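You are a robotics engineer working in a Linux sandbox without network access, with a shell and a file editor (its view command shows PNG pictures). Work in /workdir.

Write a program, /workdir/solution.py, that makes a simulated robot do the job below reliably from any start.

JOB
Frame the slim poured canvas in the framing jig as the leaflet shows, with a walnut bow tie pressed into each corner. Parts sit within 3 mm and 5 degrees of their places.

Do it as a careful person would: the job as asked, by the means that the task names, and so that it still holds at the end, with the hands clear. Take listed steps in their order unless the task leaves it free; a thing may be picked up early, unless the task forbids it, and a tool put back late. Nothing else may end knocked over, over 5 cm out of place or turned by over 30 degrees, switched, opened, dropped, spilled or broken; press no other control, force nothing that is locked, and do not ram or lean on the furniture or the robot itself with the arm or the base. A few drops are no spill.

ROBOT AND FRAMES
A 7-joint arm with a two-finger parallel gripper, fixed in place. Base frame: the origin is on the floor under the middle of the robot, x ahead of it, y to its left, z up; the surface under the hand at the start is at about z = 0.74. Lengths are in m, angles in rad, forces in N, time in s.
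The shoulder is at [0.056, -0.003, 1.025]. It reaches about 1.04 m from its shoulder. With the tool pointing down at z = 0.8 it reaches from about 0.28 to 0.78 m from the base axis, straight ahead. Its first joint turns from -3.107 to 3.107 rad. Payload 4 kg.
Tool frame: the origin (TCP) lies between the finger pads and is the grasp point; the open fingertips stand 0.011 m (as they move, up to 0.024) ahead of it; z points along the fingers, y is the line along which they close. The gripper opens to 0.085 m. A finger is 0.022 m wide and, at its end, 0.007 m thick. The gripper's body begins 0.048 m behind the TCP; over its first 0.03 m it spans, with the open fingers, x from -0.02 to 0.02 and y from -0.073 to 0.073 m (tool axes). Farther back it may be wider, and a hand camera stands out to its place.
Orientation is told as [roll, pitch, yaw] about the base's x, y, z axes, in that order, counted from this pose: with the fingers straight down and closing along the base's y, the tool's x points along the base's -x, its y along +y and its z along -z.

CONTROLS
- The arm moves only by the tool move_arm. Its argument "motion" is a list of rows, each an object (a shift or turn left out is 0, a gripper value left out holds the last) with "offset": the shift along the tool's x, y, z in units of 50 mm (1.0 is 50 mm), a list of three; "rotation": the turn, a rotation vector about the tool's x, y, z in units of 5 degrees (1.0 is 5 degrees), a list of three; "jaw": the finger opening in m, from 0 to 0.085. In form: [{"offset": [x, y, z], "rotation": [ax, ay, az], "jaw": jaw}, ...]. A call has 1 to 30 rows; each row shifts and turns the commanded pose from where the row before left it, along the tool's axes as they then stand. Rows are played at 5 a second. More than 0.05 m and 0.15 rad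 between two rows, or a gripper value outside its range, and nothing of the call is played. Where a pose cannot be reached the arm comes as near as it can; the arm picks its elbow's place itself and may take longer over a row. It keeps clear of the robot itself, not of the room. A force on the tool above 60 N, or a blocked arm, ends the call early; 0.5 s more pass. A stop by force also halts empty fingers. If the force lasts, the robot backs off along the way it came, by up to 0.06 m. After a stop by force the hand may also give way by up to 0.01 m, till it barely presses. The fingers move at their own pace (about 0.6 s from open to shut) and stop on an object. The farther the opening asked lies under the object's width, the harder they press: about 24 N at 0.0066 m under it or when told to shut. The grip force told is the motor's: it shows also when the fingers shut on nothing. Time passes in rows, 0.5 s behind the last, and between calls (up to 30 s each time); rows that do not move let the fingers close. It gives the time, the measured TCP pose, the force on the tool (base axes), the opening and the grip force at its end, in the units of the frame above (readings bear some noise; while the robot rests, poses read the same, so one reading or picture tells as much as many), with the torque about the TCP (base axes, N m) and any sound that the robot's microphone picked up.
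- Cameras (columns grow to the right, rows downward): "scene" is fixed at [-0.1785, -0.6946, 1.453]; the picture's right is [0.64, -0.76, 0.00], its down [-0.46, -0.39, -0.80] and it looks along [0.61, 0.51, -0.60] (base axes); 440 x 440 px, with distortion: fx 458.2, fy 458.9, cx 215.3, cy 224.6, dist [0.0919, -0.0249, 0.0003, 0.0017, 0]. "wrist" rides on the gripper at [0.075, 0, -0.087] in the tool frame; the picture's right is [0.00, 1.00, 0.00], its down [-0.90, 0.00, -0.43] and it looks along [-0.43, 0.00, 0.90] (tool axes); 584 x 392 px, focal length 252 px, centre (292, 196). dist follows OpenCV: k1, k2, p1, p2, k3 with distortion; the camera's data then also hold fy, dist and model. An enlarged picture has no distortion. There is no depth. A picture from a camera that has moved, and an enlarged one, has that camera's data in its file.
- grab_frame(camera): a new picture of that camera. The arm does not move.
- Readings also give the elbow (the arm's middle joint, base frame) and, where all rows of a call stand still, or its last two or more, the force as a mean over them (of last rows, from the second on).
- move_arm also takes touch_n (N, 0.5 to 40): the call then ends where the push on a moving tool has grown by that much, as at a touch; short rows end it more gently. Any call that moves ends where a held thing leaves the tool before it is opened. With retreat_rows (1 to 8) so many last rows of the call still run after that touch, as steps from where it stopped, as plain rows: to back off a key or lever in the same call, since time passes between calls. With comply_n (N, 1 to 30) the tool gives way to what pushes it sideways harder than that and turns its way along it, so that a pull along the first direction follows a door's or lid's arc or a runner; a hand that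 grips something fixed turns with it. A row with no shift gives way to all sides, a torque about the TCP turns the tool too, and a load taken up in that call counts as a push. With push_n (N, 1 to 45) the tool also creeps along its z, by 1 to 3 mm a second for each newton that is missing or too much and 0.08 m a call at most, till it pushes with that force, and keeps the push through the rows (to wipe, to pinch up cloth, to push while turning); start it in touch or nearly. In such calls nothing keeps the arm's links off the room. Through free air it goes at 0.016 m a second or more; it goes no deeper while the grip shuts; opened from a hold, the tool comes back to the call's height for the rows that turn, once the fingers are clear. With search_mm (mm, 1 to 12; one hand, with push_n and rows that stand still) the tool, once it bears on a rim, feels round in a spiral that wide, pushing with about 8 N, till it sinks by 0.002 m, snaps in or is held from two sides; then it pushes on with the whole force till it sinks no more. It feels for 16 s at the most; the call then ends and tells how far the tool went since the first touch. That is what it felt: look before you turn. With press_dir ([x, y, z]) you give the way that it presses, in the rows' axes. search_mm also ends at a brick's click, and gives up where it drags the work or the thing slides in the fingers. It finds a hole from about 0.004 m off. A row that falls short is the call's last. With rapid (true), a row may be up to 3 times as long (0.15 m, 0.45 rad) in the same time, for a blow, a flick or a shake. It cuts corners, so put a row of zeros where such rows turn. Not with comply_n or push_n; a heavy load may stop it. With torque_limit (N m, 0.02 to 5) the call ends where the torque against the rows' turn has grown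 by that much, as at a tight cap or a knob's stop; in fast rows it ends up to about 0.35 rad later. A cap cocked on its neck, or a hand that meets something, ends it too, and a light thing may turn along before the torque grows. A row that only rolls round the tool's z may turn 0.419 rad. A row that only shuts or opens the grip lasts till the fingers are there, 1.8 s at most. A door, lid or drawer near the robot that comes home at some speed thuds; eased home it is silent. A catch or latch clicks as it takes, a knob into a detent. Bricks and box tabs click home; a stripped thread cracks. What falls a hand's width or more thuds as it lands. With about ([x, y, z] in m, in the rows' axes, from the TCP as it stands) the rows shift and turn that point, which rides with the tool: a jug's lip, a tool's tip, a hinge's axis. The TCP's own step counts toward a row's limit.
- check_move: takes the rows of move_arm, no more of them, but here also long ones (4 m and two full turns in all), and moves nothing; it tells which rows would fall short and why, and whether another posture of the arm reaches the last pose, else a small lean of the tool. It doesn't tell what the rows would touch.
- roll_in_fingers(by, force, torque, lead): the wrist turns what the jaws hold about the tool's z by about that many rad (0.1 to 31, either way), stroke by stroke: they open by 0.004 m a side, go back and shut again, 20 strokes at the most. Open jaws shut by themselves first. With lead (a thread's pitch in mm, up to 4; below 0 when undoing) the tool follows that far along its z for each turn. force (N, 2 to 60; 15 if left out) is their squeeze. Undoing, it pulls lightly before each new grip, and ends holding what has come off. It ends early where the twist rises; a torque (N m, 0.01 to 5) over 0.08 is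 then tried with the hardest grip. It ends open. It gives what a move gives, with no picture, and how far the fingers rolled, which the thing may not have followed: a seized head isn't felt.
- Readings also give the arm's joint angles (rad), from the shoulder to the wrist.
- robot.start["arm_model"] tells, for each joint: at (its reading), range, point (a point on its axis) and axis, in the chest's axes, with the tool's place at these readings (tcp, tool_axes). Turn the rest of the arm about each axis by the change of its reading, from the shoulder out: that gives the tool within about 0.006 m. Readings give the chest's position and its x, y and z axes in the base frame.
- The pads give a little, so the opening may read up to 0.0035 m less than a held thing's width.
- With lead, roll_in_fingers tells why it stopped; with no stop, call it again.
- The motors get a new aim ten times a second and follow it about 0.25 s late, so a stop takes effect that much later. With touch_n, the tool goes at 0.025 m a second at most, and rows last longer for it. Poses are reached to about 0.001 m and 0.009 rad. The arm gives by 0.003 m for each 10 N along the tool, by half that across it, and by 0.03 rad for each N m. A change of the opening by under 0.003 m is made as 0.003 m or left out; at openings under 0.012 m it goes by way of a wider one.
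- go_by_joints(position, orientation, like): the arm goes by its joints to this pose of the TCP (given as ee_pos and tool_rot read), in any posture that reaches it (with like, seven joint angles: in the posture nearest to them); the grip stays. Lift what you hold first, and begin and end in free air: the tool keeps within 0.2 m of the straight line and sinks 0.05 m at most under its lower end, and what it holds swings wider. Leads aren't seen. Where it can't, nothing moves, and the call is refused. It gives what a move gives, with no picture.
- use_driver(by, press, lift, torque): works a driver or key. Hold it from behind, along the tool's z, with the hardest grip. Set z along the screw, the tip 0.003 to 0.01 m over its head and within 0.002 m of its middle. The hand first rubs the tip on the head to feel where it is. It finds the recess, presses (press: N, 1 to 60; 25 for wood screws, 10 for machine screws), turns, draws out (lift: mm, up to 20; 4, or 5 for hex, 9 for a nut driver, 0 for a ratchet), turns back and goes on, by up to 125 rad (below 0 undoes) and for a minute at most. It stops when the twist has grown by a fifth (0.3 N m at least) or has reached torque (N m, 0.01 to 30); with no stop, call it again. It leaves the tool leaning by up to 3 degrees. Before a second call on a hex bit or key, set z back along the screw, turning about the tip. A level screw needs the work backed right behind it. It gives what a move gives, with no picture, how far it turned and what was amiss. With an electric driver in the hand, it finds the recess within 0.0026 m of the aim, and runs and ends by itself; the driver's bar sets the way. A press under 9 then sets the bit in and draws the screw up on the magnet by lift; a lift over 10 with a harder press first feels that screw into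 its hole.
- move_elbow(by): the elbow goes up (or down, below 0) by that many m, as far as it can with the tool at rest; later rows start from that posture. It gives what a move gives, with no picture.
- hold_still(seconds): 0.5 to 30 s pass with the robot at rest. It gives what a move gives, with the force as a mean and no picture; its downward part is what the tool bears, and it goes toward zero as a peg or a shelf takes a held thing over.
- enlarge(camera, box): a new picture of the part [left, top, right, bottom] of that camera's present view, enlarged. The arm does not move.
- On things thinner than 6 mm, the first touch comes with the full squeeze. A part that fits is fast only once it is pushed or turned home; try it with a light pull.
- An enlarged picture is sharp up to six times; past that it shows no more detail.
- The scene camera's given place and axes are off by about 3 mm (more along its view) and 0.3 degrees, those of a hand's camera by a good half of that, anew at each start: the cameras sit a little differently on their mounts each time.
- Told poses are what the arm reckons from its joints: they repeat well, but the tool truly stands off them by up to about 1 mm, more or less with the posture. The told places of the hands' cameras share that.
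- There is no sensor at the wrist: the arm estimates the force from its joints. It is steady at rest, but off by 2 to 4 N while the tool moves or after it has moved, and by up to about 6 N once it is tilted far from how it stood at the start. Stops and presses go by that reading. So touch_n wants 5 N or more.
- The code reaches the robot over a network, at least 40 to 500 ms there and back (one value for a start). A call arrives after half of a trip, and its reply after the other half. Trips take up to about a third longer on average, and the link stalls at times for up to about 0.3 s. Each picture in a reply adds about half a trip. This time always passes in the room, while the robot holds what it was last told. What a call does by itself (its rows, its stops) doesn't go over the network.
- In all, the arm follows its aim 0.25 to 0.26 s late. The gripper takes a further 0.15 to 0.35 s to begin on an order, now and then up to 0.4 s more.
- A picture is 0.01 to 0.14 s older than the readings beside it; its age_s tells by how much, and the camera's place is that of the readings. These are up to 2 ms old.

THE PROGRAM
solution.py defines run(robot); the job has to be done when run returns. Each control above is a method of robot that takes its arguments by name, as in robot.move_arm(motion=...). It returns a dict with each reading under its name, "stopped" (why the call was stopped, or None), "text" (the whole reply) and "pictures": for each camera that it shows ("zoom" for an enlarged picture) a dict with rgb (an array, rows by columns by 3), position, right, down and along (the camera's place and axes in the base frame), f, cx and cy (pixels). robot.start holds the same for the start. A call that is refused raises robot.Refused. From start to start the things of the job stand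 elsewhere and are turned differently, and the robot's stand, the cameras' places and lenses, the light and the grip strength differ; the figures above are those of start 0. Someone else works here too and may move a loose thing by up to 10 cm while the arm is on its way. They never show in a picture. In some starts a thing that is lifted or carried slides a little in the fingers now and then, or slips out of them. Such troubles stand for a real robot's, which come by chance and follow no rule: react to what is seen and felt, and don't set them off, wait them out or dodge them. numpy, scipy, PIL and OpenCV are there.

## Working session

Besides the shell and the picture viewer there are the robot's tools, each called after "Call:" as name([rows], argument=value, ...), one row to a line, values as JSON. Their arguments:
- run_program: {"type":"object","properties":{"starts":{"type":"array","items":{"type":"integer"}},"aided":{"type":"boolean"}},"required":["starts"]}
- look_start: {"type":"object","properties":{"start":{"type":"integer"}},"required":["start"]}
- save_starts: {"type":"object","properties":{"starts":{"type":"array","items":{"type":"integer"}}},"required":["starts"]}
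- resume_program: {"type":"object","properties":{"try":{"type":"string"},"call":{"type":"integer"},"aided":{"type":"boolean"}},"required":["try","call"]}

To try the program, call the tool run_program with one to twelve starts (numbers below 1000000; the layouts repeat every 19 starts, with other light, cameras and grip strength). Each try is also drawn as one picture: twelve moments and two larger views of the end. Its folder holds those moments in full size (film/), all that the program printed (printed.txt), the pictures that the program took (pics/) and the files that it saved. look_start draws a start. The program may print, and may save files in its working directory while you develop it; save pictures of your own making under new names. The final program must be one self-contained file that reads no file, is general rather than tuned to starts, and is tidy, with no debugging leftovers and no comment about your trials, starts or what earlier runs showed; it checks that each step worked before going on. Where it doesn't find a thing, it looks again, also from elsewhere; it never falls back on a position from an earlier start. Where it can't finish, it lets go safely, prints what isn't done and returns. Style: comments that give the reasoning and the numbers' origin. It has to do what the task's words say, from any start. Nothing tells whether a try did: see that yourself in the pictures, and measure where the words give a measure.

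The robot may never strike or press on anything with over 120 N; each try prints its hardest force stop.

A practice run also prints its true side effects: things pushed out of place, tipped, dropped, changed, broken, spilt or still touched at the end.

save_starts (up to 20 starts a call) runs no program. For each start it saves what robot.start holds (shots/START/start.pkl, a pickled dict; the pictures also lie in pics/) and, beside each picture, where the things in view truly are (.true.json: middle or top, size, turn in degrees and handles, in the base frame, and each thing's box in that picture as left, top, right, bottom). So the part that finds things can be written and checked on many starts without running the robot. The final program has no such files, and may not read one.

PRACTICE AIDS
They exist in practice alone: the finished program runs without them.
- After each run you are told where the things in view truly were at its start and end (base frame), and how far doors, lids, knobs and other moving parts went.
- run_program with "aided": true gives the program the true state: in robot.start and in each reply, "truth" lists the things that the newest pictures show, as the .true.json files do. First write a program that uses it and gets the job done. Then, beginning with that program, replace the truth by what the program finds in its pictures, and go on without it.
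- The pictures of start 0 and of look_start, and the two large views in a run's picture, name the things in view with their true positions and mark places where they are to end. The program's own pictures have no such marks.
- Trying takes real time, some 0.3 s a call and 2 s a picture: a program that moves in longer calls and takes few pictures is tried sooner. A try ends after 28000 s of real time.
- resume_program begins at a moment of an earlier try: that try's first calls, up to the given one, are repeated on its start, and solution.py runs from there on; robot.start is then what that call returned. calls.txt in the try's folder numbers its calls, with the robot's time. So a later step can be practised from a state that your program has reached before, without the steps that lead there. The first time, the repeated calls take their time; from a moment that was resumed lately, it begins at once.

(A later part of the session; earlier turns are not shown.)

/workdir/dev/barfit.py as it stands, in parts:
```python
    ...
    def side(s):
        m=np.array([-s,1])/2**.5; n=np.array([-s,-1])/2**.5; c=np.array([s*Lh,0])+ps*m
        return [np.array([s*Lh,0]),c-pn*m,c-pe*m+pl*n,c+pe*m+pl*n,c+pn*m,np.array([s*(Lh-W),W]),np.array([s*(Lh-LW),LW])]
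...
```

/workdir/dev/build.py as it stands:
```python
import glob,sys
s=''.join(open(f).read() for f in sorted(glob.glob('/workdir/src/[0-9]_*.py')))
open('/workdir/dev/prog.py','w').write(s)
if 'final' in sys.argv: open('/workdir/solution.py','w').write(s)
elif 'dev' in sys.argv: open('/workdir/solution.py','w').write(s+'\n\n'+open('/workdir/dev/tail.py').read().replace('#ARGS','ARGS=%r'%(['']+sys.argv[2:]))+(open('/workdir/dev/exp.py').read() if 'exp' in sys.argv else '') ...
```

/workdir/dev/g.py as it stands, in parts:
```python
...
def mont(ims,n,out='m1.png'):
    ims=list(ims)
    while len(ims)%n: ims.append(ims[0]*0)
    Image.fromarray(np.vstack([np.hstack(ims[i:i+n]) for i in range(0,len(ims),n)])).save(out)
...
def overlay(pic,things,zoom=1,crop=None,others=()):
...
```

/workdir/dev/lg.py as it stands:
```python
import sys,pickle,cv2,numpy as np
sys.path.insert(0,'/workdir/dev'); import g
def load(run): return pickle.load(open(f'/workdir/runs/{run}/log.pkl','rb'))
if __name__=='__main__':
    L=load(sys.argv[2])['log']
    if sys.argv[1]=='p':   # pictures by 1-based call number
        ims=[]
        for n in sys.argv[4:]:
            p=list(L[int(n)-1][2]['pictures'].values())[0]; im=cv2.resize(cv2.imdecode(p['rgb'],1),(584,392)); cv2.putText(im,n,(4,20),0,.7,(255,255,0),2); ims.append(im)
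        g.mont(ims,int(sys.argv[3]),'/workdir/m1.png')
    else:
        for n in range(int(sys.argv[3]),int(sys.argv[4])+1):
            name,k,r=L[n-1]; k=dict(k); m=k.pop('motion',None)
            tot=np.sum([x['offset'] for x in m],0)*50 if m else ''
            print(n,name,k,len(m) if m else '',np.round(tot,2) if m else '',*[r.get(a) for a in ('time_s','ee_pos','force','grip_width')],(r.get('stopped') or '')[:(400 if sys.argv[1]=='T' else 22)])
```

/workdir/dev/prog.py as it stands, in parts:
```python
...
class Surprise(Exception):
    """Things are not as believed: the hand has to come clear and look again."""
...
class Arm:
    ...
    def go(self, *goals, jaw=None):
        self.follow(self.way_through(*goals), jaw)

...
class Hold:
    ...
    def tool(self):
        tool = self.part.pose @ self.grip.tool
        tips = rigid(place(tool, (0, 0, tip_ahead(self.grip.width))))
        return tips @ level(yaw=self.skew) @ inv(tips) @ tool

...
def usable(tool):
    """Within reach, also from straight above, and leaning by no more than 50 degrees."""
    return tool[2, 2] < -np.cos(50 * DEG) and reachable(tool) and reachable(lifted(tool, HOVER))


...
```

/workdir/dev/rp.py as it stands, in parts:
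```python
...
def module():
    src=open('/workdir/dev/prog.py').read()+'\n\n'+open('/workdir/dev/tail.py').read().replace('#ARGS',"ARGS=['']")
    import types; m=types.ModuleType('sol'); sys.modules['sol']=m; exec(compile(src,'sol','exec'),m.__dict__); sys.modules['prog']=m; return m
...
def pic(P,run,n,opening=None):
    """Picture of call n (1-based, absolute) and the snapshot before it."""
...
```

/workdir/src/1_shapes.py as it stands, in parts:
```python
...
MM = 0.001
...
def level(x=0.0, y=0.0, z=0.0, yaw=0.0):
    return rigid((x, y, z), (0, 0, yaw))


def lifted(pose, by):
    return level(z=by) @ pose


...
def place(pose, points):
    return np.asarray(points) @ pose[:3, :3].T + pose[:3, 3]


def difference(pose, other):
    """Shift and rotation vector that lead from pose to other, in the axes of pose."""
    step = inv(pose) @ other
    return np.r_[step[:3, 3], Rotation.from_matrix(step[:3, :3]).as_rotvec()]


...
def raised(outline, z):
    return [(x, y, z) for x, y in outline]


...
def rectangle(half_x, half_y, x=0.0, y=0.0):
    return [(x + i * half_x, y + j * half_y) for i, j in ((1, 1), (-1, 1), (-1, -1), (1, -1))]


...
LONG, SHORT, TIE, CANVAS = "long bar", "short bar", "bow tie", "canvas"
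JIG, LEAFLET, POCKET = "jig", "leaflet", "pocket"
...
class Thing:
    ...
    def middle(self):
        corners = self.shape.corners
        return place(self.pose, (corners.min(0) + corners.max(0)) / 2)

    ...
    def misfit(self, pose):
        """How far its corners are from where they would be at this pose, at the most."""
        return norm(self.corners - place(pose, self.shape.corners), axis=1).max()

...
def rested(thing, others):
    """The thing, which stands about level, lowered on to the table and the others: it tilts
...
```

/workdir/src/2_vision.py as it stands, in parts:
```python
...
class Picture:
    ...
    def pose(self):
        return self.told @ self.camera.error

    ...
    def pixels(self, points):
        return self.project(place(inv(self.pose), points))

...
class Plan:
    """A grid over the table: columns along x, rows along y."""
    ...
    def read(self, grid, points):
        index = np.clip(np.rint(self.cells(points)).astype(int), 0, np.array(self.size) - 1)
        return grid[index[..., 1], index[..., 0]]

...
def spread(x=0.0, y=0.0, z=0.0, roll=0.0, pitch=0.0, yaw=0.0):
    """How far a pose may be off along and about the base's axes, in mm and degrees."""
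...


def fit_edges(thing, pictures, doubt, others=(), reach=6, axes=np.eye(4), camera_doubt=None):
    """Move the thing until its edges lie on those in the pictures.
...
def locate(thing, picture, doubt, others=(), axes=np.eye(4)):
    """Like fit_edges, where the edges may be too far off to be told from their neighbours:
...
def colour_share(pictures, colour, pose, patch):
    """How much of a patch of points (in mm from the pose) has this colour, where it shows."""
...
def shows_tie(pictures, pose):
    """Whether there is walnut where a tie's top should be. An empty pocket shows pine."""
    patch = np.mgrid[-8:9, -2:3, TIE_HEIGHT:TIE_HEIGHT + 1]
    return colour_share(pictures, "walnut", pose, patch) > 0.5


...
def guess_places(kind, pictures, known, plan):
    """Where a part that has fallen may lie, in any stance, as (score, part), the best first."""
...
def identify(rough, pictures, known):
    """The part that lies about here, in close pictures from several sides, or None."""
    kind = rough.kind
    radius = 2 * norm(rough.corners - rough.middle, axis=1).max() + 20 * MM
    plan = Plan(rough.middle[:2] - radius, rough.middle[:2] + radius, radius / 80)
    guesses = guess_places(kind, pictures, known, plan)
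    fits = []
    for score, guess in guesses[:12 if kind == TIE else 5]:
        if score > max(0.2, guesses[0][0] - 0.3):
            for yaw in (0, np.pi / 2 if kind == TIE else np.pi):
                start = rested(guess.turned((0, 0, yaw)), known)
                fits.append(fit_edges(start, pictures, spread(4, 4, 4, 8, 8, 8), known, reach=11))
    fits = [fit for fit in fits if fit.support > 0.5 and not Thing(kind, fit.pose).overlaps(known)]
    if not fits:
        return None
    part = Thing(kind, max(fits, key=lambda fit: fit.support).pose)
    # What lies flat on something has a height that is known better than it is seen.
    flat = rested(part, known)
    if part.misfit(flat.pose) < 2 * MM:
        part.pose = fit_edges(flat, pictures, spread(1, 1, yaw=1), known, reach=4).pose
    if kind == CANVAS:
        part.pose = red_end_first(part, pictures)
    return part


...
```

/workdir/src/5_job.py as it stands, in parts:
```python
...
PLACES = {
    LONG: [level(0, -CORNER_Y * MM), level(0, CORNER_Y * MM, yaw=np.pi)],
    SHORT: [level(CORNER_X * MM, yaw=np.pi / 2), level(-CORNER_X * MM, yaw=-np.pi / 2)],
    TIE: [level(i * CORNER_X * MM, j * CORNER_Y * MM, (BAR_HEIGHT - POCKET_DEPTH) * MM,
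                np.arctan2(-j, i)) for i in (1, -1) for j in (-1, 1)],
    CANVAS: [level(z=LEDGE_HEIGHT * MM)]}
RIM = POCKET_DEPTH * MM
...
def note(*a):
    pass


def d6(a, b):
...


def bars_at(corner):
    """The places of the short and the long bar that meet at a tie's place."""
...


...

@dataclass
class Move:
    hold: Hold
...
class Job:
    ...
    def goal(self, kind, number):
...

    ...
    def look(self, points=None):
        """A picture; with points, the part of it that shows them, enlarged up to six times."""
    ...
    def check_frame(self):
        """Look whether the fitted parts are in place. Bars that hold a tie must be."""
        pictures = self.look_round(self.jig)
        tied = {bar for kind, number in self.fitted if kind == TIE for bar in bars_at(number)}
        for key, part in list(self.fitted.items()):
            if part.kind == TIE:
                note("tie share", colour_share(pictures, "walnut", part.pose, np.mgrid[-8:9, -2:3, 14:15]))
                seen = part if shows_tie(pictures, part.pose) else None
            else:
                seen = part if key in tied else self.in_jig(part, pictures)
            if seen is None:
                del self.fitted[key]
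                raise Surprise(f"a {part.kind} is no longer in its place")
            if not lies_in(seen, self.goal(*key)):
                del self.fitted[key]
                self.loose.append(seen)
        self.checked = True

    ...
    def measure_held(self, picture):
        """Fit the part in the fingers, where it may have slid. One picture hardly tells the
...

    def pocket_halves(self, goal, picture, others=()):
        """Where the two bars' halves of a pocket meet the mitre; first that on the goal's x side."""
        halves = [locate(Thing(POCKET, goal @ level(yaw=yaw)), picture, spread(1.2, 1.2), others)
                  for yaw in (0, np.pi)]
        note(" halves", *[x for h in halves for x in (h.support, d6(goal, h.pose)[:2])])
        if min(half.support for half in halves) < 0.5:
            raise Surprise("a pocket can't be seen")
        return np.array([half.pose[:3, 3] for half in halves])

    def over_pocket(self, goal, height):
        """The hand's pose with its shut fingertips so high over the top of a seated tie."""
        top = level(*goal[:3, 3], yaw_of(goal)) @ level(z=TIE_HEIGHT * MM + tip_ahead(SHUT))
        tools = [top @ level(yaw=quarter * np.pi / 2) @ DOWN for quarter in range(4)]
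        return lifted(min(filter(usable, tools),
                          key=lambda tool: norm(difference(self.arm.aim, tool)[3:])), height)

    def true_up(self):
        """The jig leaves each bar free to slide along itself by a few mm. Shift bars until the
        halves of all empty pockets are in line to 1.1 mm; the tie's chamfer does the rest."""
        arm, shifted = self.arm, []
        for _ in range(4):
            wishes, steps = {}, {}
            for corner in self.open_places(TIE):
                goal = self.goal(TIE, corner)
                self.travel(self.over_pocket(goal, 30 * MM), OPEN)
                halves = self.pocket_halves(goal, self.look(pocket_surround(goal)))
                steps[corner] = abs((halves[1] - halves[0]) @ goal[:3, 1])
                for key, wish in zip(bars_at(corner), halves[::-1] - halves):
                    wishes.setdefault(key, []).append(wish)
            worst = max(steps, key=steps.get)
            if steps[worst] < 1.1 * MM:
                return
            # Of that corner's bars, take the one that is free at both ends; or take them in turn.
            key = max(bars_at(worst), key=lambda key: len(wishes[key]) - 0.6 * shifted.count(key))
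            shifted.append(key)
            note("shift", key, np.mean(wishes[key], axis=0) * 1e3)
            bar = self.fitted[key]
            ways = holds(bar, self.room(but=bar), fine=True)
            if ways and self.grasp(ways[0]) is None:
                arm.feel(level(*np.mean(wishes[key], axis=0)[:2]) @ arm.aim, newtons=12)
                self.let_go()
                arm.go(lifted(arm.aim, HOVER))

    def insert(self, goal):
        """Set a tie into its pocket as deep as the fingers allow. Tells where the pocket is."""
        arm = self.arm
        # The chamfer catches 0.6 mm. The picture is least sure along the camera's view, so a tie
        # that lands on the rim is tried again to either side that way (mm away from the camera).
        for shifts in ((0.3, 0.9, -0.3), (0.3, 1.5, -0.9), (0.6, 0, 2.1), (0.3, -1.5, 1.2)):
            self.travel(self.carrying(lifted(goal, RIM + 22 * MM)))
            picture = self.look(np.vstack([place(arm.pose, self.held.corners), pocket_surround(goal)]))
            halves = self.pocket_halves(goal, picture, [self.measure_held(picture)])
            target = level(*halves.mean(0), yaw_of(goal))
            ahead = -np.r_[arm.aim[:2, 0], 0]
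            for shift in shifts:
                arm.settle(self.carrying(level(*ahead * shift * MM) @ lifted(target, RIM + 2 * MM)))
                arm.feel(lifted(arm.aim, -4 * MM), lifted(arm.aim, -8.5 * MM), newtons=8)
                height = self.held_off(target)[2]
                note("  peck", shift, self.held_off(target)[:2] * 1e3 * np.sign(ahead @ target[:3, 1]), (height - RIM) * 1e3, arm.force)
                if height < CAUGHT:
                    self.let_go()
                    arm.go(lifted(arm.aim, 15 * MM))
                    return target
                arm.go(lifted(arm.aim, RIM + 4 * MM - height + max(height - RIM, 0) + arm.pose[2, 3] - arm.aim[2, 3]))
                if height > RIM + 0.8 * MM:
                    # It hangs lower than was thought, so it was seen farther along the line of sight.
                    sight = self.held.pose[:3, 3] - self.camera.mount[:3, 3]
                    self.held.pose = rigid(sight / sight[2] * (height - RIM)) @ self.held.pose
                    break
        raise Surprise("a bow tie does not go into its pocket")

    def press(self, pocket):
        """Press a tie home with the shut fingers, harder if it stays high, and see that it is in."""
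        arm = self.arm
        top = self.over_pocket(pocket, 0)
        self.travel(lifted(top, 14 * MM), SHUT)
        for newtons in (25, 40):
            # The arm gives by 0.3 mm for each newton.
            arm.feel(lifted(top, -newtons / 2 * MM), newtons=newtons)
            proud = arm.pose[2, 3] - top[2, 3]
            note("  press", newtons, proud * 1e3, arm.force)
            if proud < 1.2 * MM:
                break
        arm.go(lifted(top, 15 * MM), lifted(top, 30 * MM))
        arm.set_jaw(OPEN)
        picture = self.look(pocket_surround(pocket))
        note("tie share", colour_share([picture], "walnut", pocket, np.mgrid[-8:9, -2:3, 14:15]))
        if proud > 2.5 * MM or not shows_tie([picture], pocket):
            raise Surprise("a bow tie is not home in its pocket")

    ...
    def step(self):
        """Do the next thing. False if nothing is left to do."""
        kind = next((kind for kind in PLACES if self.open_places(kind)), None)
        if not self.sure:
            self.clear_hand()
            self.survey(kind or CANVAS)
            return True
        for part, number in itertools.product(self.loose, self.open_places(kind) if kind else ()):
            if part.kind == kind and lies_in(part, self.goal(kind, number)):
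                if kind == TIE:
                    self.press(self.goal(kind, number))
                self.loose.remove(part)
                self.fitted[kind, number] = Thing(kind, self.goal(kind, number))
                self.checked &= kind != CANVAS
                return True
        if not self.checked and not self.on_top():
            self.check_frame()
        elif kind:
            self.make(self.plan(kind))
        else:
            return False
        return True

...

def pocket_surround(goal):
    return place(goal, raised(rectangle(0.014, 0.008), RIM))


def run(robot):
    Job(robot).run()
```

```bash
cd /workdir && python - <<'EOF'
p='src/5_job.py'; s=open(p).read()
def rep(a,b):
    global s
    assert s.count(a)==1,(s.count(a),a); s=s.replace(a,b)
rep("arm.go(lifted(arm.aim, RIM + 4 * MM - height + max(height - RIM, 0) + arm.pose[2, 3] - arm.aim[2, 3]))","arm.go(lifted(arm.aim, 9 * MM))")
rep("                self.checked &= kind != CANVAS\n","                if kind == CANVAS:\n                    self.checked = False\n")
rep('''        return lifted(min(filter(usable, tools),
                          key=lambda tool: norm(difference(self.arm.aim, tool)[3:])), height)
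''','''        return lifted(min(tools, key=lambda tool: (
            not usable(tool), norm(difference(self.arm.aim, tool)[3:]))), height)
''')
a=s.index("    def pocket_halves"); b=s.index("    def over_pocket")
s=s[:a]+s[b:]
rep('''def pocket_surround(goal):
    return place(goal, raised(rectangle(0.014, 0.008), RIM))


''','')
rep('''@dataclass
class Move:''','''def pocket_surround(goal):
    return place(goal, raised(rectangle(0.014, 0.008), RIM))


def pocket_halves(goal, picture, others=()):
    """Where the two bars' halves of a pocket meet the mitre, first that on the goal's x side."""
    halves = [locate(Thing(POCKET, goal @ level(yaw=yaw)), picture, spread(1.2, 1.2), others)
              for yaw in (0, np.pi)]
    note(" halves", *[x for h in halves for x in (h.support, d6(goal, h.pose)[:2])])
    if min(half.support for half in halves) < 0.5:
        return None
    return np.array([half.pose[:3, 3] for half in halves])


@dataclass
class Move:''')
rep('''                halves = self.pocket_halves(goal, self.look(pocket_surround(goal)))
                steps[corner] = abs((halves[1] - halves[0]) @ goal[:3, 1])
                for key, wish in zip(bars_at(corner), halves[::-1] - halves):
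                    wishes.setdefault(key, []).append(wish)
            worst = max(steps, key=steps.get)
            if steps[worst] < 1.1 * MM:
                return
''','''                halves = pocket_halves(goal, self.look(pocket_surround(goal)))
                if halves is not None:
                    steps[corner] = abs((halves[1] - halves[0]) @ goal[:3, 1])
                    for key, wish in zip(bars_at(corner), halves[::-1] - halves):
                        wishes.setdefault(key, []).append(wish)
            if all(step < 1.1 * MM for step in steps.values()):
                return
            worst = max(steps, key=steps.get)
''')
rep('''            halves = self.pocket_halves(goal, picture, [self.measure_held(picture)])
''','''            halves = pocket_halves(goal, picture, [self.measure_held(picture)])
            if halves is None:
                raise Surprise("a pocket can't be seen")
''')
open(p,'w').write(s)
EOF
python dev/build.py && cat > dev/t_share.py <<'EOF'
import sys,re; sys.path.insert(0,'dev')
import rp,lg,numpy as np,pickle
P=rp.module()
for run in ['015_start1','015_start2','015_start4','015_start5','015_start6','015_start7']:
    L=open(f'runs/{run}/notes.txt').read().split('\n'); out=[]
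    for i,l in enumerate(L):
        if ' check ' in l and 'press' in L[i-1] or 'halves' in l:
            n=int(l.split()[0]); pic,s=rp.pic(P,run,n)
            jig=s['jig'][1]; g=min((jig@q for q in P.PLACES[P.TIE]),key=lambda g:np.linalg.norm(g[:2,3]-pic.tool[:2,3]))
            patch=np.mgrid[-8:9,-2:3,14:15]
            pix=pic.pixels(P.place(g,patch.reshape(3,-1).T*1e-3)).astype(int); c=np.log((pic.rgb[pix[:,1],pix[:,0]].mean(0)+4)/(pic.camera.grey+4))
            out.append(('E' if 'halves' in l else 'T')+'%.2f(%.2f %.2f %.2f)'%(P.colour_share([pic],'walnut',g,patch),c[0]-c[1],c[1]-c[2],c.mean()))
    print(run,*out)
EOF
python dev/t_share.py
```

```text
015_start1 E0.00(0.34 0.60 -1.38) T1.00(0.26 0.16 -0.66) E0.00(0.33 0.55 -1.18) T1.00(0.25 0.14 -0.64) E0.00(0.33 0.55 -1.24) T1.00(0.20 0.11 -0.30) E0.00(0.36 0.63 -1.34) T1.00(0.19 0.09 -0.34)
015_start2 E0.00(0.33 0.55 -1.35) T1.00(0.26 0.14 -0.67) E0.02(0.31 0.50 -1.15) T1.00(0.25 0.14 -0.48) E0.00(0.31 0.51 -1.14) T1.00(0.23 0.12 -0.49) E0.00(0.31 0.51 -1.16) T1.00(0.21 0.10 -0.37)
015_start4 E0.00(0.33 0.56 -1.37) T1.00(0.23 0.11 -0.58) E0.00(0.34 0.60 -1.38) T1.00(0.25 0.14 -0.72) E0.00(0.30 0.53 -1.18) E0.00(0.31 0.55 -1.19)
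015_start5 E0.00(0.32 0.52 -1.33) T1.00(0.22 0.11 -0.42) E0.00(0.32 0.53 -1.20) T1.00(0.21 0.10 -0.41)
015_start6 E0.00(0.30 0.50 -1.10) T1.00(0.25 0.12 -0.59) E0.00(0.27 0.46 -0.90) T1.00(0.26 0.13 -0.51) E0.00(0.32 0.53 -1.16) T1.00(0.25 0.13 -0.59) E0.00(0.31 0.51 -1.16) T1.00(0.24 0.12 -0.52)
015_start7 E0.00(0.32 0.52 -1.38) T1.00(0.21 0.08 -0.55) E0.00(0.35 0.61 -1.52) T1.00(0.24 0.11 -0.63) E0.00(0.32 0.54 -1.28) T1.00(0.23 0.10 -0.33) E0.00(0.32 0.51 -1.28) T1.00(0.24 0.11 -0.61)
```

```bash
cd /workdir && python - <<'EOF'
p='src/2_vision.py'; s=open(p).read()
s=s.replace('''    """Whether there is walnut where a tie's top should be. An empty pocket shows pine."""''','''    """Whether a tie fills the pocket. An empty one shows pine all over; walnut may shine."""''')
s=s.replace('''    return colour_share(pictures, "walnut", pose, patch) > 0.5''','''    return colour_share(pictures, "pine", pose, patch) < 0.5''')
open(p,'w').write(s)
p='src/5_job.py'; s=open(p).read()
s=s.replace('"walnut", part.pose','"pine", part.pose').replace('"walnut", pocket','"pine", pocket')
open(p,'w').write(s)
EOF
python dev/build.py dev snap 015_start4 189
```

```text
(no output)
```

Call:
resume_program(try="015_start4", call=189)

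```text
start 4: the program ran to its end; ended at 1495 s after 772 calls; force stops 0; side effects: none; picture: runs/017_start4/film.png
truly, at the start (base frame, m): long frame bar middle [0.371, 0.21, 0.749], turned -129.0 degrees; short frame bar middle [0.452, 0.002, 0.749], turned -100.0 degrees; long frame bar middle [0.522, 0.247, 0.749], turned -87.0 degrees; short frame bar middle [0.616, -0.278, 0.749], turned -135.0 degrees; walnut bow tie middle [0.444, -0.344, 0.747], turned -58.0 degrees; walnut bow tie middle [0.728, -0.413, 0.747], turned 133.0 degrees; walnut bow tie middle [0.336, -0.113, 0.747], turned 104.0 degrees; walnut bow tie middle [0.626, -0.377, 0.747], turned 144.0 degrees; slim poured canvas middle [0.81, 0.254, 0.75], turned 1.0 degrees; comb tine middle [0.616, -0.526, 0.773], turned -90.0 degrees; comb tine middle [0.615, -0.566, 0.773], turned -90.0 degrees; tine holder middle [0.615, -0.565, 0.754], turned -92.0 degrees; comb tine middle [0.613, -0.606, 0.773], turned -90.0 degrees
truly, at the end (base frame, m): long frame bar middle [0.555, -0.03, 0.761], turned -90.0 degrees; short frame bar middle [0.596, 0.063, 0.761], turned 180.0 degrees; long frame bar middle [0.635, -0.03, 0.761], turned 90.0 degrees; short frame bar middle [0.595, -0.124, 0.761], turned 0.0 degrees; walnut bow tie middle [0.641, -0.129, 0.765], turned -135.0 degrees; walnut bow tie middle [0.549, -0.129, 0.765], turned 135.0 degrees; walnut bow tie middle [0.642, 0.069, 0.765], turned -45.0 degrees; walnut bow tie middle [0.55, 0.069, 0.765], turned 45.0 degrees; slim poured canvas middle [0.586, -0.022, 0.78], turned -89.0 degrees; frame leaflet middle [0.854, -0.107, 0.873], turned -84.0 degrees
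Not fitted: 1 x canvas.
On the way: a bow tie is not where it was; a part has slipped from the fingers
calls 772 cpu 80 surprises 3
```

```bash
cd /workdir && cut -c1-190 runs/017_start4/notes.txt | head -150
```

```text
189 MOVE bow tie 1 [626.61 -377.89 747.00] -> [548.78 68.89] skew 0.00 lean 0.00 cost 0.00
191  halves 0.76 [0.81 -0.54] 0.93 [0.75 1.52]
193  halves 0.93 [0.57 -0.28] 0.85 [-2.08 0.75]
193 shift ('long bar', 1) [1.33 -2.01 -0.00]
195 look long bar 0.98 309 [-1.73 0.02 -0.09]
198 look long bar 1.00 245 [0.14 0.01 -0.00]
199 grip 31.90 [1.09 -0.27 0.26 0.11 -0.23 -0.35]
204  halves 0.97 [1.54 -1.10] 0.73 [1.11 -0.68]
206  halves 0.83 [1.15 0.06] 0.78 [0.15 0.79]
208 look bow tie 0.86 369 [1.61 0.41 6.15]
211 look bow tie 0.80 472 [-0.14 -0.16 -0.01]
212 grip 19.90 [-0.57 -0.38 0.44 -0.00 0.11 0.11]
215 held 0.69 261 [0.36 0.01 -0.00 0.12 0.03 0.05]
215  halves 0.82 [1.56 -0.68] 0.88 [1.10 -0.19]
220   peck 0.30 [0.63 -0.15] -6.10 [-0.70 -0.10 0.70]
224   press 25 -0.82 [-6.80 -0.30 19.70]
227 tie share 0.00
227 MOVE bow tie None [728.90 -413.29 747.00] -> [617.90 -343.17] skew 0.00 lean 15.00 cost 0.75
229 look bow tie 0.96 345 [1.38 -0.10 -0.29]
232 look bow tie 0.90 487 [-0.08 -0.07 0.04]
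233 grip 12.00 [-0.40 0.70 -0.50 0.14 0.13 0.35]
236 down [0.57 -0.53 -0.12]
238 MOVE bow tie 3 [617.90 -343.17 747.00] -> [549.10 -129.11] skew 0.00 lean 0.00 cost 0.00
240  halves 0.80 [0.63 -0.04] 0.80 [-0.85 -0.13]
242 look bow tie 0.85 350 [0.33 0.03 0.10]
245 look bow tie 0.07 463 [-1.48 -4.13 -2.89]
252 examine bow tie [617.66 -342.95 747.00] nothing
252 SURPRISE a bow tie is not where it was
273 survey 21585 c[0.81  0.255] b[ 0.71  -0.319]
279 tie share 0.03
279 tie share 0.04
279 tie share 0.07
279 MOVE bow tie None [709.78 -319.34 747.00] -> [648.52 -287.52] skew 0.00 lean 0.00 cost 0.17
281 look bow tie 0.89 365 [-0.31 0.92 1.29]
284 look bow tie 0.77 502 [-0.13 -0.36 0.00]
285 grip 12.00 [-0.57 0.26 0.70 0.29 0.29 -0.02]
288 down [-0.23 -0.28 -0.19]
290 MOVE bow tie 3 [648.52 -287.52 747.00] -> [549.10 -129.11] skew 0.00 lean 0.00 cost 0.00
292  halves 0.70 [0.28 0.23] 0.73 [-1.25 -0.01]
294 look bow tie 0.86 340 [0.45 0.60 -0.85]
297 look bow tie 0.78 463 [0.02 -0.47 0.05]
298 grip 19.90 [-0.41 -0.96 -0.26 0.11 -0.00 -0.01]
301 held 0.58 264 [0.32 -0.04 -0.00 0.06 0.02 -0.08]
301  halves 0.97 [1.01 0.52] 1.00 [-0.41 0.40]
306   peck 0.30 [0.24 0.51] -6.40 [-2.30 0.80 0.30]
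310   press 25 -0.82 [-6.90 1.50 21.60]
313 tie share 0.00
313 MOVE canvas None [810.16 255.33 750.00] -> [679.74 212.02] skew 0.00 lean 15.00 cost 0.75
315 look canvas 0.97 485 [0.31 0.83 0.11]
318 look canvas 0.98 368 [-0.13 0.22 0.02]
319 grip 54.00 [0.90 -0.42 -0.55 0.05 0.18 0.25]
322 down [-1.59 -0.64 0.30]
324 MOVE canvas 0 [679.74 212.02 750.00] -> [594.94 -30.03] skew 0.00 lean 0.00 cost 0.00
326 look canvas 0.58 462 [-2.81 -0.80 0.06]
329 look canvas 0.61 433 [-0.10 0.00 0.09]
330 grip 54.00 [0.68 -0.19 -0.02 0.40 0.29 0.27]
332 SURPRISE a part has slipped from the fingers
354 survey 19246
360 guess 0.66
366 examine canvas [595.44 -28.03 780.00] [593.49 -28.52 774.00] [0.01 0.21 0.98] 91.44
366 MOVE canvas None [593.49 -28.52 774.00] -> [434.07 26.37] skew 0.00 lean 19.05 cost 4.25
368 look canvas 0.99 423 [0.28 -0.73 0.13]
371 look canvas 0.91 459 [-0.25 0.04 0.00]
372 grip 54.00 [-0.92 -1.08 0.24 -0.13 -0.03 -0.01]
373 SURPRISE a part has slipped from the fingers
395 survey 20925
401 guess 0.55
407 examine canvas [589.44 -25.03 780.00] [585.28 -20.49 789.57] [0.05 0.26 0.96] 91.02
407 MOVE canvas 0 [585.28 -20.49 789.57] -> [594.94 -30.03] skew 0.00 lean 15.39 cost 0.00
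409 look canvas 0.54 497 [-1.46 -0.20 -1.42]
412 look canvas 0.50 436 [-0.32 4.93 -1.53]
413 MOVE canvas 0 [580.40 -22.36 789.57] -> [594.94 -30.03] skew 0.00 lean 15.39 cost 0.00
415 look canvas 0.42 498 [0.04 -5.09 2.97]
415 MOVE canvas 0 [585.70 -22.36 789.57] -> [594.94 -30.03] skew 0.00 lean 15.39 cost 0.00
417 look canvas 0.41 494 [0.03 0.10 -0.07]
420 look canvas 0.50 436 [0.18 4.51 -2.85]
421 MOVE canvas 0 [580.89 -22.38 789.57] -> [594.94 -30.03] skew 0.00 lean 15.39 cost 0.00
423 look canvas 0.51 496 [0.18 -4.79 2.48]
423 MOVE canvas 0 [585.87 -22.25 789.57] -> [594.94 -30.03] skew 0.00 lean 15.39 cost 0.00
425 look canvas 0.43 493 [0.23 0.27 -0.14]
428 look canvas 0.52 433 [-0.31 4.80 -2.72]
429 MOVE canvas 0 [580.58 -22.50 789.57] -> [594.94 -30.03] skew 0.00 lean 15.39 cost 0.00
431 look canvas 0.57 495 [0.28 -4.47 2.35]
431 MOVE canvas 0 [585.24 -22.30 789.57] -> [594.94 -30.03] skew 0.00 lean 15.39 cost 0.00
433 look canvas 0.55 495 [0.29 -0.19 -0.16]
436 look canvas 0.59 437 [-0.16 5.55 -0.41]
437 MOVE canvas 0 [579.69 -22.19 789.57] -> [594.94 -30.03] skew 0.00 lean 15.39 cost 0.00
439 look canvas 0.42 499 [-0.19 -5.86 1.69]
439 MOVE canvas 0 [585.77 -22.35 789.57] -> [594.94 -30.03] skew 0.00 lean 15.39 cost 0.00
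441 look canvas 0.45 492 [-0.02 0.27 -0.22]
444 look canvas 0.46 435 [0.21 4.52 -2.91]
445 MOVE canvas 0 [580.78 -22.40 789.57] -> [594.94 -30.03] skew 0.00 lean 15.39 cost 0.00
447 look canvas 0.41 496 [0.08 -4.42 3.11]
447 MOVE canvas 0 [585.39 -22.33 789.57] -> [594.94 -30.03] skew 0.00 lean 15.39 cost 0.00
449 look canvas 0.40 498 [-0.10 -0.25 -0.12]
452 look canvas 0.49 433 [0.19 4.50 -3.14]
453 MOVE canvas 0 [580.96 -22.48 789.57] -> [594.94 -30.03] skew 0.00 lean 15.39 cost 0.00
455 look canvas 0.43 495 [0.20 -4.44 3.41]
455 MOVE canvas 0 [585.59 -22.30 789.57] -> [594.94 -30.03] skew 0.00 lean 15.39 cost 0.00
457 look canvas 0.44 496 [0.06 -0.02 -0.57]
460 look canvas 0.49 433 [0.20 4.72 -2.87]
461 MOVE canvas 0 [580.69 -22.27 789.57] -> [594.94 -30.03] skew 0.00 lean 15.39 cost 0.00
463 look canvas 0.55 495 [0.11 -4.44 2.18]
463 MOVE canvas 0 [585.30 -22.23 789.57] -> [594.94 -30.03] skew 0.00 lean 15.39 cost 0.00
465 look canvas 0.39 495 [-0.09 -0.33 1.03]
468 look canvas 0.50 435 [0.19 4.63 -3.01]
469 MOVE canvas 0 [580.83 -22.32 789.57] -> [594.94 -30.03] skew 0.00 lean 15.39 cost 0.00
471 look canvas 0.53 495 [0.19 -4.85 2.02]
471 MOVE canvas 0 [585.87 -22.21 789.57] -> [594.94 -30.03] skew 0.00 lean 15.39 cost 0.00
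473 look canvas 0.49 492 [0.07 0.68 -0.19]
476 look canvas 0.57 436 [-0.24 5.16 -0.24]
477 MOVE canvas 0 [579.82 -22.39 789.57] -> [594.94 -30.03] skew 0.00 lean 15.39 cost 0.00
479 look canvas 0.45 499 [-0.24 -5.34 1.50]
479 MOVE canvas 0 [585.36 -22.60 789.57] -> [594.94 -30.03] skew 0.00 lean 15.39 cost 0.00
481 look canvas 0.43 493 [0.18 -0.26 -0.06]
484 look canvas 0.50 433 [0.28 4.49 -3.04]
485 MOVE canvas 0 [580.93 -22.37 789.57] -> [594.94 -30.03] skew 0.00 lean 15.39 cost 0.00
487 look canvas 0.53 495 [0.34 -4.69 2.31]
487 MOVE canvas 0 [585.82 -22.10 789.57] -> [594.94 -30.03] skew 0.00 lean 15.39 cost 0.00
489 look canvas 0.49 495 [0.05 0.24 -0.43]
492 look canvas 0.56 438 [-0.10 5.29 -0.39]
493 MOVE canvas 0 [580.09 -22.18 789.57] -> [594.94 -30.03] skew 0.00 lean 15.39 cost 0.00
495 look canvas 0.53 497 [0.11 -5.24 0.54]
495 MOVE canvas 0 [585.52 -22.09 789.57] -> [594.94 -30.03] skew 0.00 lean 15.39 cost 0.00
497 look canvas 0.54 495 [-0.09 0.01 -0.21]
500 look canvas 0.54 435 [0.04 5.50 -0.44]
501 MOVE canvas 0 [579.80 -22.15 789.57] -> [594.94 -30.03] skew 0.00 lean 15.39 cost 0.00
503 look canvas 0.44 499 [-0.24 -5.75 1.87]
503 MOVE canvas 0 [585.78 -22.36 789.57] -> [594.94 -30.03] skew 0.00 lean 15.39 cost 0.00
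505 look canvas 0.41 495 [0.01 0.30 -0.27]
508 look canvas 0.47 433 [0.16 4.03 -3.02]
509 MOVE canvas 0 [581.25 -22.43 789.57] -> [594.94 -30.03] skew 0.00 lean 15.39 cost 0.00
511 look canvas 0.52 495 [0.30 -3.94 1.96]
511 MOVE canvas 0 [585.36 -22.19 789.57] -> [594.94 -30.03] skew 0.00 lean 15.39 cost 0.00
513 look canvas 0.51 494 [-0.14 -0.12 -0.07]
516 look canvas 0.49 435 [0.05 5.42 -1.83]
517 MOVE canvas 0 [579.85 -22.36 789.57] -> [594.94 -30.03] skew 0.00 lean 15.39 cost 0.00
519 look canvas 0.53 496 [0.27 -5.18 1.95]
519 MOVE canvas 0 [585.24 -22.18 789.57] -> [594.94 -30.03] skew 0.00 lean 15.39 cost 0.00
521 look canvas 0.51 494 [0.14 -0.11 -0.20]
524 look canvas 0.62 425 [-0.10 5.48 -0.25]
525 MOVE canvas 0 [579.67 -22.15 789.57] -> [594.94 -30.03] skew 0.00 lean 15.39 cost 0.00
527 look canvas 0.46 499 [-0.16 -5.75 1.32]
527 MOVE canvas 0 [585.63 -22.29 789.57] -> [594.94 -30.03] skew 0.00 lean 15.39 cost 0.00
529 look canvas 0.42 494 [-0.13 0.21 0.16]
532 look canvas 0.48 434 [0.32 4.72 -3.09]
533 MOVE canvas 0 [580.49 -22.34 789.57] -> [594.94 -30.03] skew 0.00 lean 15.39 cost 0.00
535 look canvas 0.55 496 [0.30 -4.94 2.35]
535 MOVE canvas 0 [585.63 -22.12 789.57] -> [594.94 -30.03] skew 0.00 lean 15.39 cost 0.00
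537 look canvas 0.49 495 [0.02 0.28 -0.49]
```

```bash
cd /workdir && python dev/lg.py t 017_start4 141 143; python dev/lg.py t 017_start4 180 186; python dev/lg.py p 017_start4 3 173 175 177 182 214 216 218 220 223
```

```text
141 move_arm {} 1 [-0.  0.  0.] 601.6 [0.6833, 0.2131, 0.7738] [-0.9, 1.3, 0.9] 0.054 
142 move_arm {} 3 [ -0.   0. -50.] 603.1 [0.6829, 0.2127, 0.8243] [-1.9, -1.7, -2.1] 0.054 
143 move_arm {} 14 [ 83.54 233.34  -5.72] 607.0 [0.5947, -0.03, 0.8287] [0.5, -0.1, -1.9] 0.0428 stopped in row 14: the
180 move_arm {} 2 [-2.74 -2.7   9.25] 683.0 [0.5991, 0.0386, 0.8389] [-1.1, 0.6, -0.8] 0.0684 
181 move_arm {'touch_n': 6} 2 [-9.92 -8.49 37.81] 685.5 [0.5987, 0.0388, 0.7988] [-1.2, -0.1, -0.8] 0.0684 
182 enlarge {'camera': 'wrist', 'box': [78, 0, 512, 291]}   None None None None 
183 move_arm {} 1 [-0. -0.  0.] 688.2 [0.5988, 0.0388, 0.799] [-1.2, -0.7, -1.0] 0.054 
184 move_arm {} 3 [ 12.4   10.61 -47.26] 689.7 [0.5986, 0.0392, 0.8493] [-0.7, 0.0, -1.8] 0.0428 stopped in row 3: the 
185 move_arm {} 1 [-0. -0.  0.] 691.4 [0.5987, 0.0393, 0.8495] [-0.4, 0.0, -1.4] 0.0544 
186 move_arm {} 3 [-0. -0.  0.] 692.9 [0.5987, 0.0393, 0.8495] [-0.5, 0.0, -1.3] 0.0544 
```

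View /workdir/m1.png

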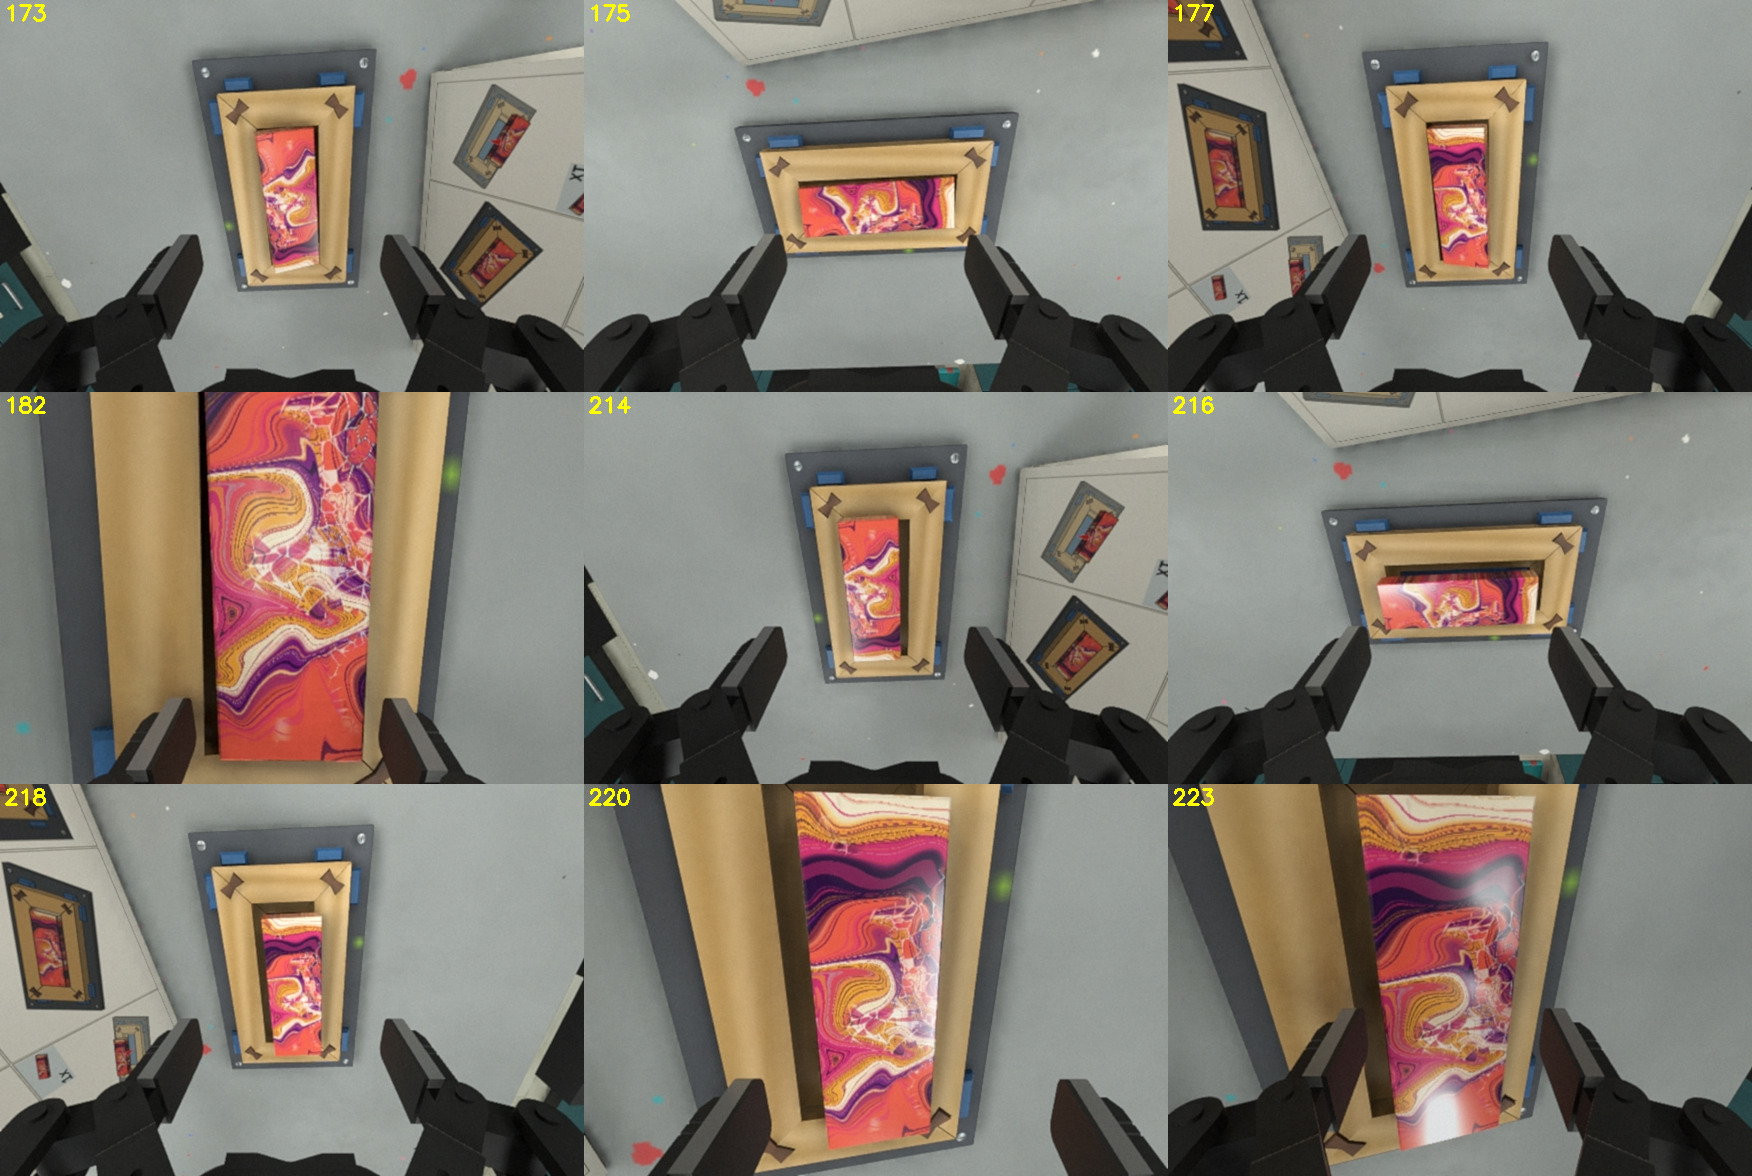

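```bash
cd /workdir && cat > dev/t_id.py <<'EOF'
import sys,re; sys.path.insert(0,'dev')
import rp,lg,g,numpy as np,pickle
P=rp.module(); globals().update({k:v for k,v in vars(P).items() if not k.startswith('_')})
run='017_start4'
ims=[]
for n in (326,329):
    pic,s=rp.pic(P,run,n); known=[Thing(*s['jig'])]+[Thing(*x) for x in s['fitted'].values()]
    part=Thing(*s['loose'][0])
    for dx in (0,-.002):
        f=locate(Thing(CANVAS,level(dx)@part.pose),pic,spread(3,3,yaw=2),known); print(n,f.support,d6(part.pose,f.pose).round(2))
    ims.append(g.overlay(pic,[Thing(CANVAS,f.pose)],zoom=1))
g.mont(ims,2)
pics=[rp.pic(P,run,n)[0] for n in (403,405,407)]
rough=Thing(CANVAS,level(.58944,-.02503,.77,np.pi/2))
radius=.19; plan=Plan(rough.middle[:2]-radius,rough.middle[:2]+radius,radius/80)
for score,guess in guess_places(CANVAS,pics,known,plan)[:4]:
    for name,start in (('level',guess),('rested',rested(guess,known))):
        for reach in (11,6):
            f=fit_edges(start,pics,spread(4,4,4,8,8,8),known,reach=reach); t=Thing(CANVAS,f.pose)
            print('%.2f'%score,name,reach,(start.middle*1e3).round(1),start.pose[2,:2].round(2),'->','%.2f'%f.support,(t.middle*1e3).round(1),f.pose[2,:2].round(2),'rest misfit %.1f'%(t.misfit(rested(t,known).pose)*1e3))
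EOF
python dev/t_id.py
```

```text
326 0.5753317720530836 [-2.81 -0.8   0.    0.   -0.    0.06]
326 0.5753317720530836 [-2.81 -0.8   0.    0.   -0.    0.07]
329 0.7017815646785439 [-1.96 -0.78 -0.    0.   -0.    0.15]
329 0.6125574272588057 [-2.91 -0.79 -0.    0.   -0.    0.15]
0.58 level 11 [587.1 -25.  780. ] [0. 0.] -> 0.87 [589.3 -21.9 786. ] [ 0.06 -0.05] rest misfit 12.3
0.58 level 6 [587.1 -25.  780. ] [0. 0.] -> 0.98 [586.5 -22.6 780.4] [0.   0.01] rest misfit 0.9
0.58 rested 11 [587.1 -25.  780.3] [0.07 0.25] -> 0.61 [586.  -24.2 785.7] [0.11 0.03] rest misfit 14.2
0.58 rested 6 [587.1 -25.  780.3] [0.07 0.25] -> 0.99 [586.5 -22.6 780.4] [0.   0.02] rest misfit 1.1
0.52 level 11 [582.3  -3.7 768. ] [0. 0.] -> 0.66 [580.3   3.9 767.3] [-0.04  0.1 ] rest misfit 19.2
0.52 level 6 [582.3  -3.7 768. ] [0. 0.] -> 0.61 [580.3  -2.9 766.5] [0.07 0.06] rest misfit 18.6
0.52 rested 11 [582.3  -3.7 780.3] [0.01 0.04] -> 0.67 [585.   -5.3 790.5] [-0.03  0.3 ] rest misfit 21.2
0.52 rested 6 [582.3  -3.7 780.3] [0.01 0.04] -> 0.84 [586.5  -3.3 781. ] [-0.01  0.02] rest misfit 2.8
0.52 level 11 [582.3 -20.3 762. ] [0. 0.] -> 0.66 [586.3 -17.2 775.4] [ 0.16 -0.02] rest misfit 18.3
0.52 level 6 [582.3 -20.3 762. ] [0. 0.] -> 0.64 [583.3 -18.8 769.7] [0.1  0.01] rest misfit 18.4
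0.52 rested 11 [582.3 -20.3 780. ] [0. 0.] -> 0.70 [585.2 -20.5 790. ] [0.05 0.25] rest misfit 21.2
0.52 rested 6 [582.3 -20.3 780. ] [0. 0.] -> 0.98 [586.4 -22.6 780.4] [0.   0.01] rest misfit 0.9
0.52 level 11 [579.9 -22.7 750. ] [0. 0.] -> 0.67 [587.7 -22.2 768.1] [ 0.2  -0.01] rest misfit 27.9
0.52 level 6 [579.9 -22.7 750. ] [0. 0.] -> 0.55 [581.8 -23.  750.4] [-0.07  0.01] rest misfit 35.4
0.52 rested 11 [579.9 -22.7 780. ] [0. 0.] -> 0.59 [585.7 -23.  785.8] [0.09 0.06] rest misfit 11.0
0.52 rested 6 [579.9 -22.7 780. ] [0. 0.] -> 0.69 [575.1 -22.5 781.6] [0.02 0.07] rest misfit 5.1
```

View /workdir/m1.png

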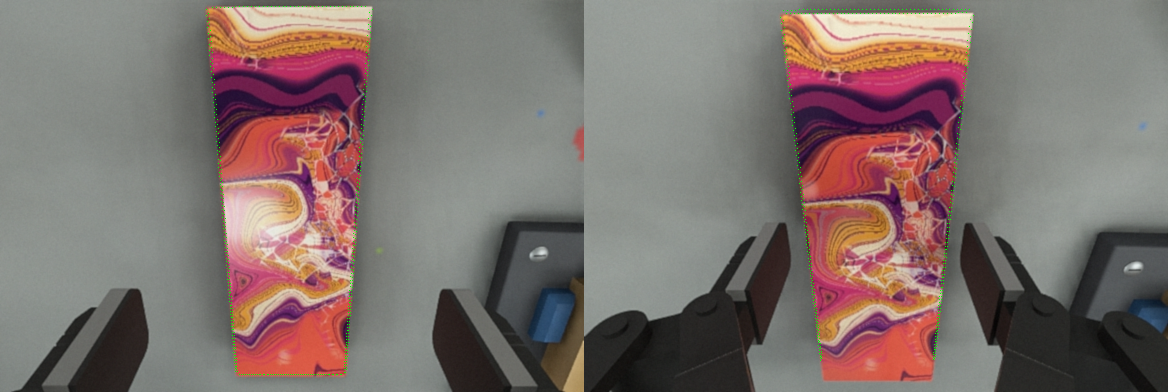

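```bash
cd /workdir && cat > dev/t_id2.py <<'EOF'
import sys,re; sys.path.insert(0,'dev')
import rp,lg,g,numpy as np,pickle
P=rp.module(); globals().update({k:v for k,v in vars(P).items() if not k.startswith('_')})
run='017_start4'
ims=[]
for n in (326,329):
    pic,s=rp.pic(P,run,n); known=[Thing(*s['jig'])]+[Thing(*x) for x in s['fitted'].values()]
    part=Thing(*s['loose'][0]); print(part.pose.round(4), pic.focal, pic.tool.round(3))
    f=locate(part,pic,spread(3,3,yaw=2),known); t=Thing(CANVAS,f.pose)
    f2=fit_edges(t,[pic],spread(3,3,3,3,3,3),known,reach=6); print(f2.support,d6(t.pose,f2.pose).round(2))
    for c in ((80,27,20),(80,-27,20),(-80,27,20),(-80,-27,20)):
        ims.append(g.overlay(pic,[t],zoom=5,crop=(pic.pixels(place(t.pose,np.array(c)*MM*[.93,.9,1])),35)))
g.mont(ims,4)
EOF
python dev/t_id2.py
```

```text
[[-0.9997  0.0247  0.      0.6797]
 [-0.0247 -0.9997  0.      0.212 ]
 [ 0.      0.      1.      0.74  ]
 [ 0.      0.      0.      1.    ]] 407.3 [[ 1.     0.021  0.004  0.68 ]
 [ 0.021 -1.     0.01   0.212]
 [ 0.004 -0.01  -1.     0.823]
 [ 0.     0.     0.     1.   ]]
0.9734789391575662 [ 0.14 -0.09  0.35 -0.33 -0.55 -0.01]
[[-0.9997  0.0247  0.      0.6797]
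 [-0.0247 -0.9997  0.      0.212 ]
 [ 0.      0.      1.      0.74  ]
 [ 0.      0.      0.      1.    ]] 316.3 [[ 1.     0.021  0.004  0.683]
 [ 0.021 -1.     0.01   0.213]
 [ 0.004 -0.01  -1.     0.773]
 [ 0.     0.     0.     1.   ]]
0.6886134779240901 [-0.01  0.13 -0.22  0.68 -0.02 -0.03]
```

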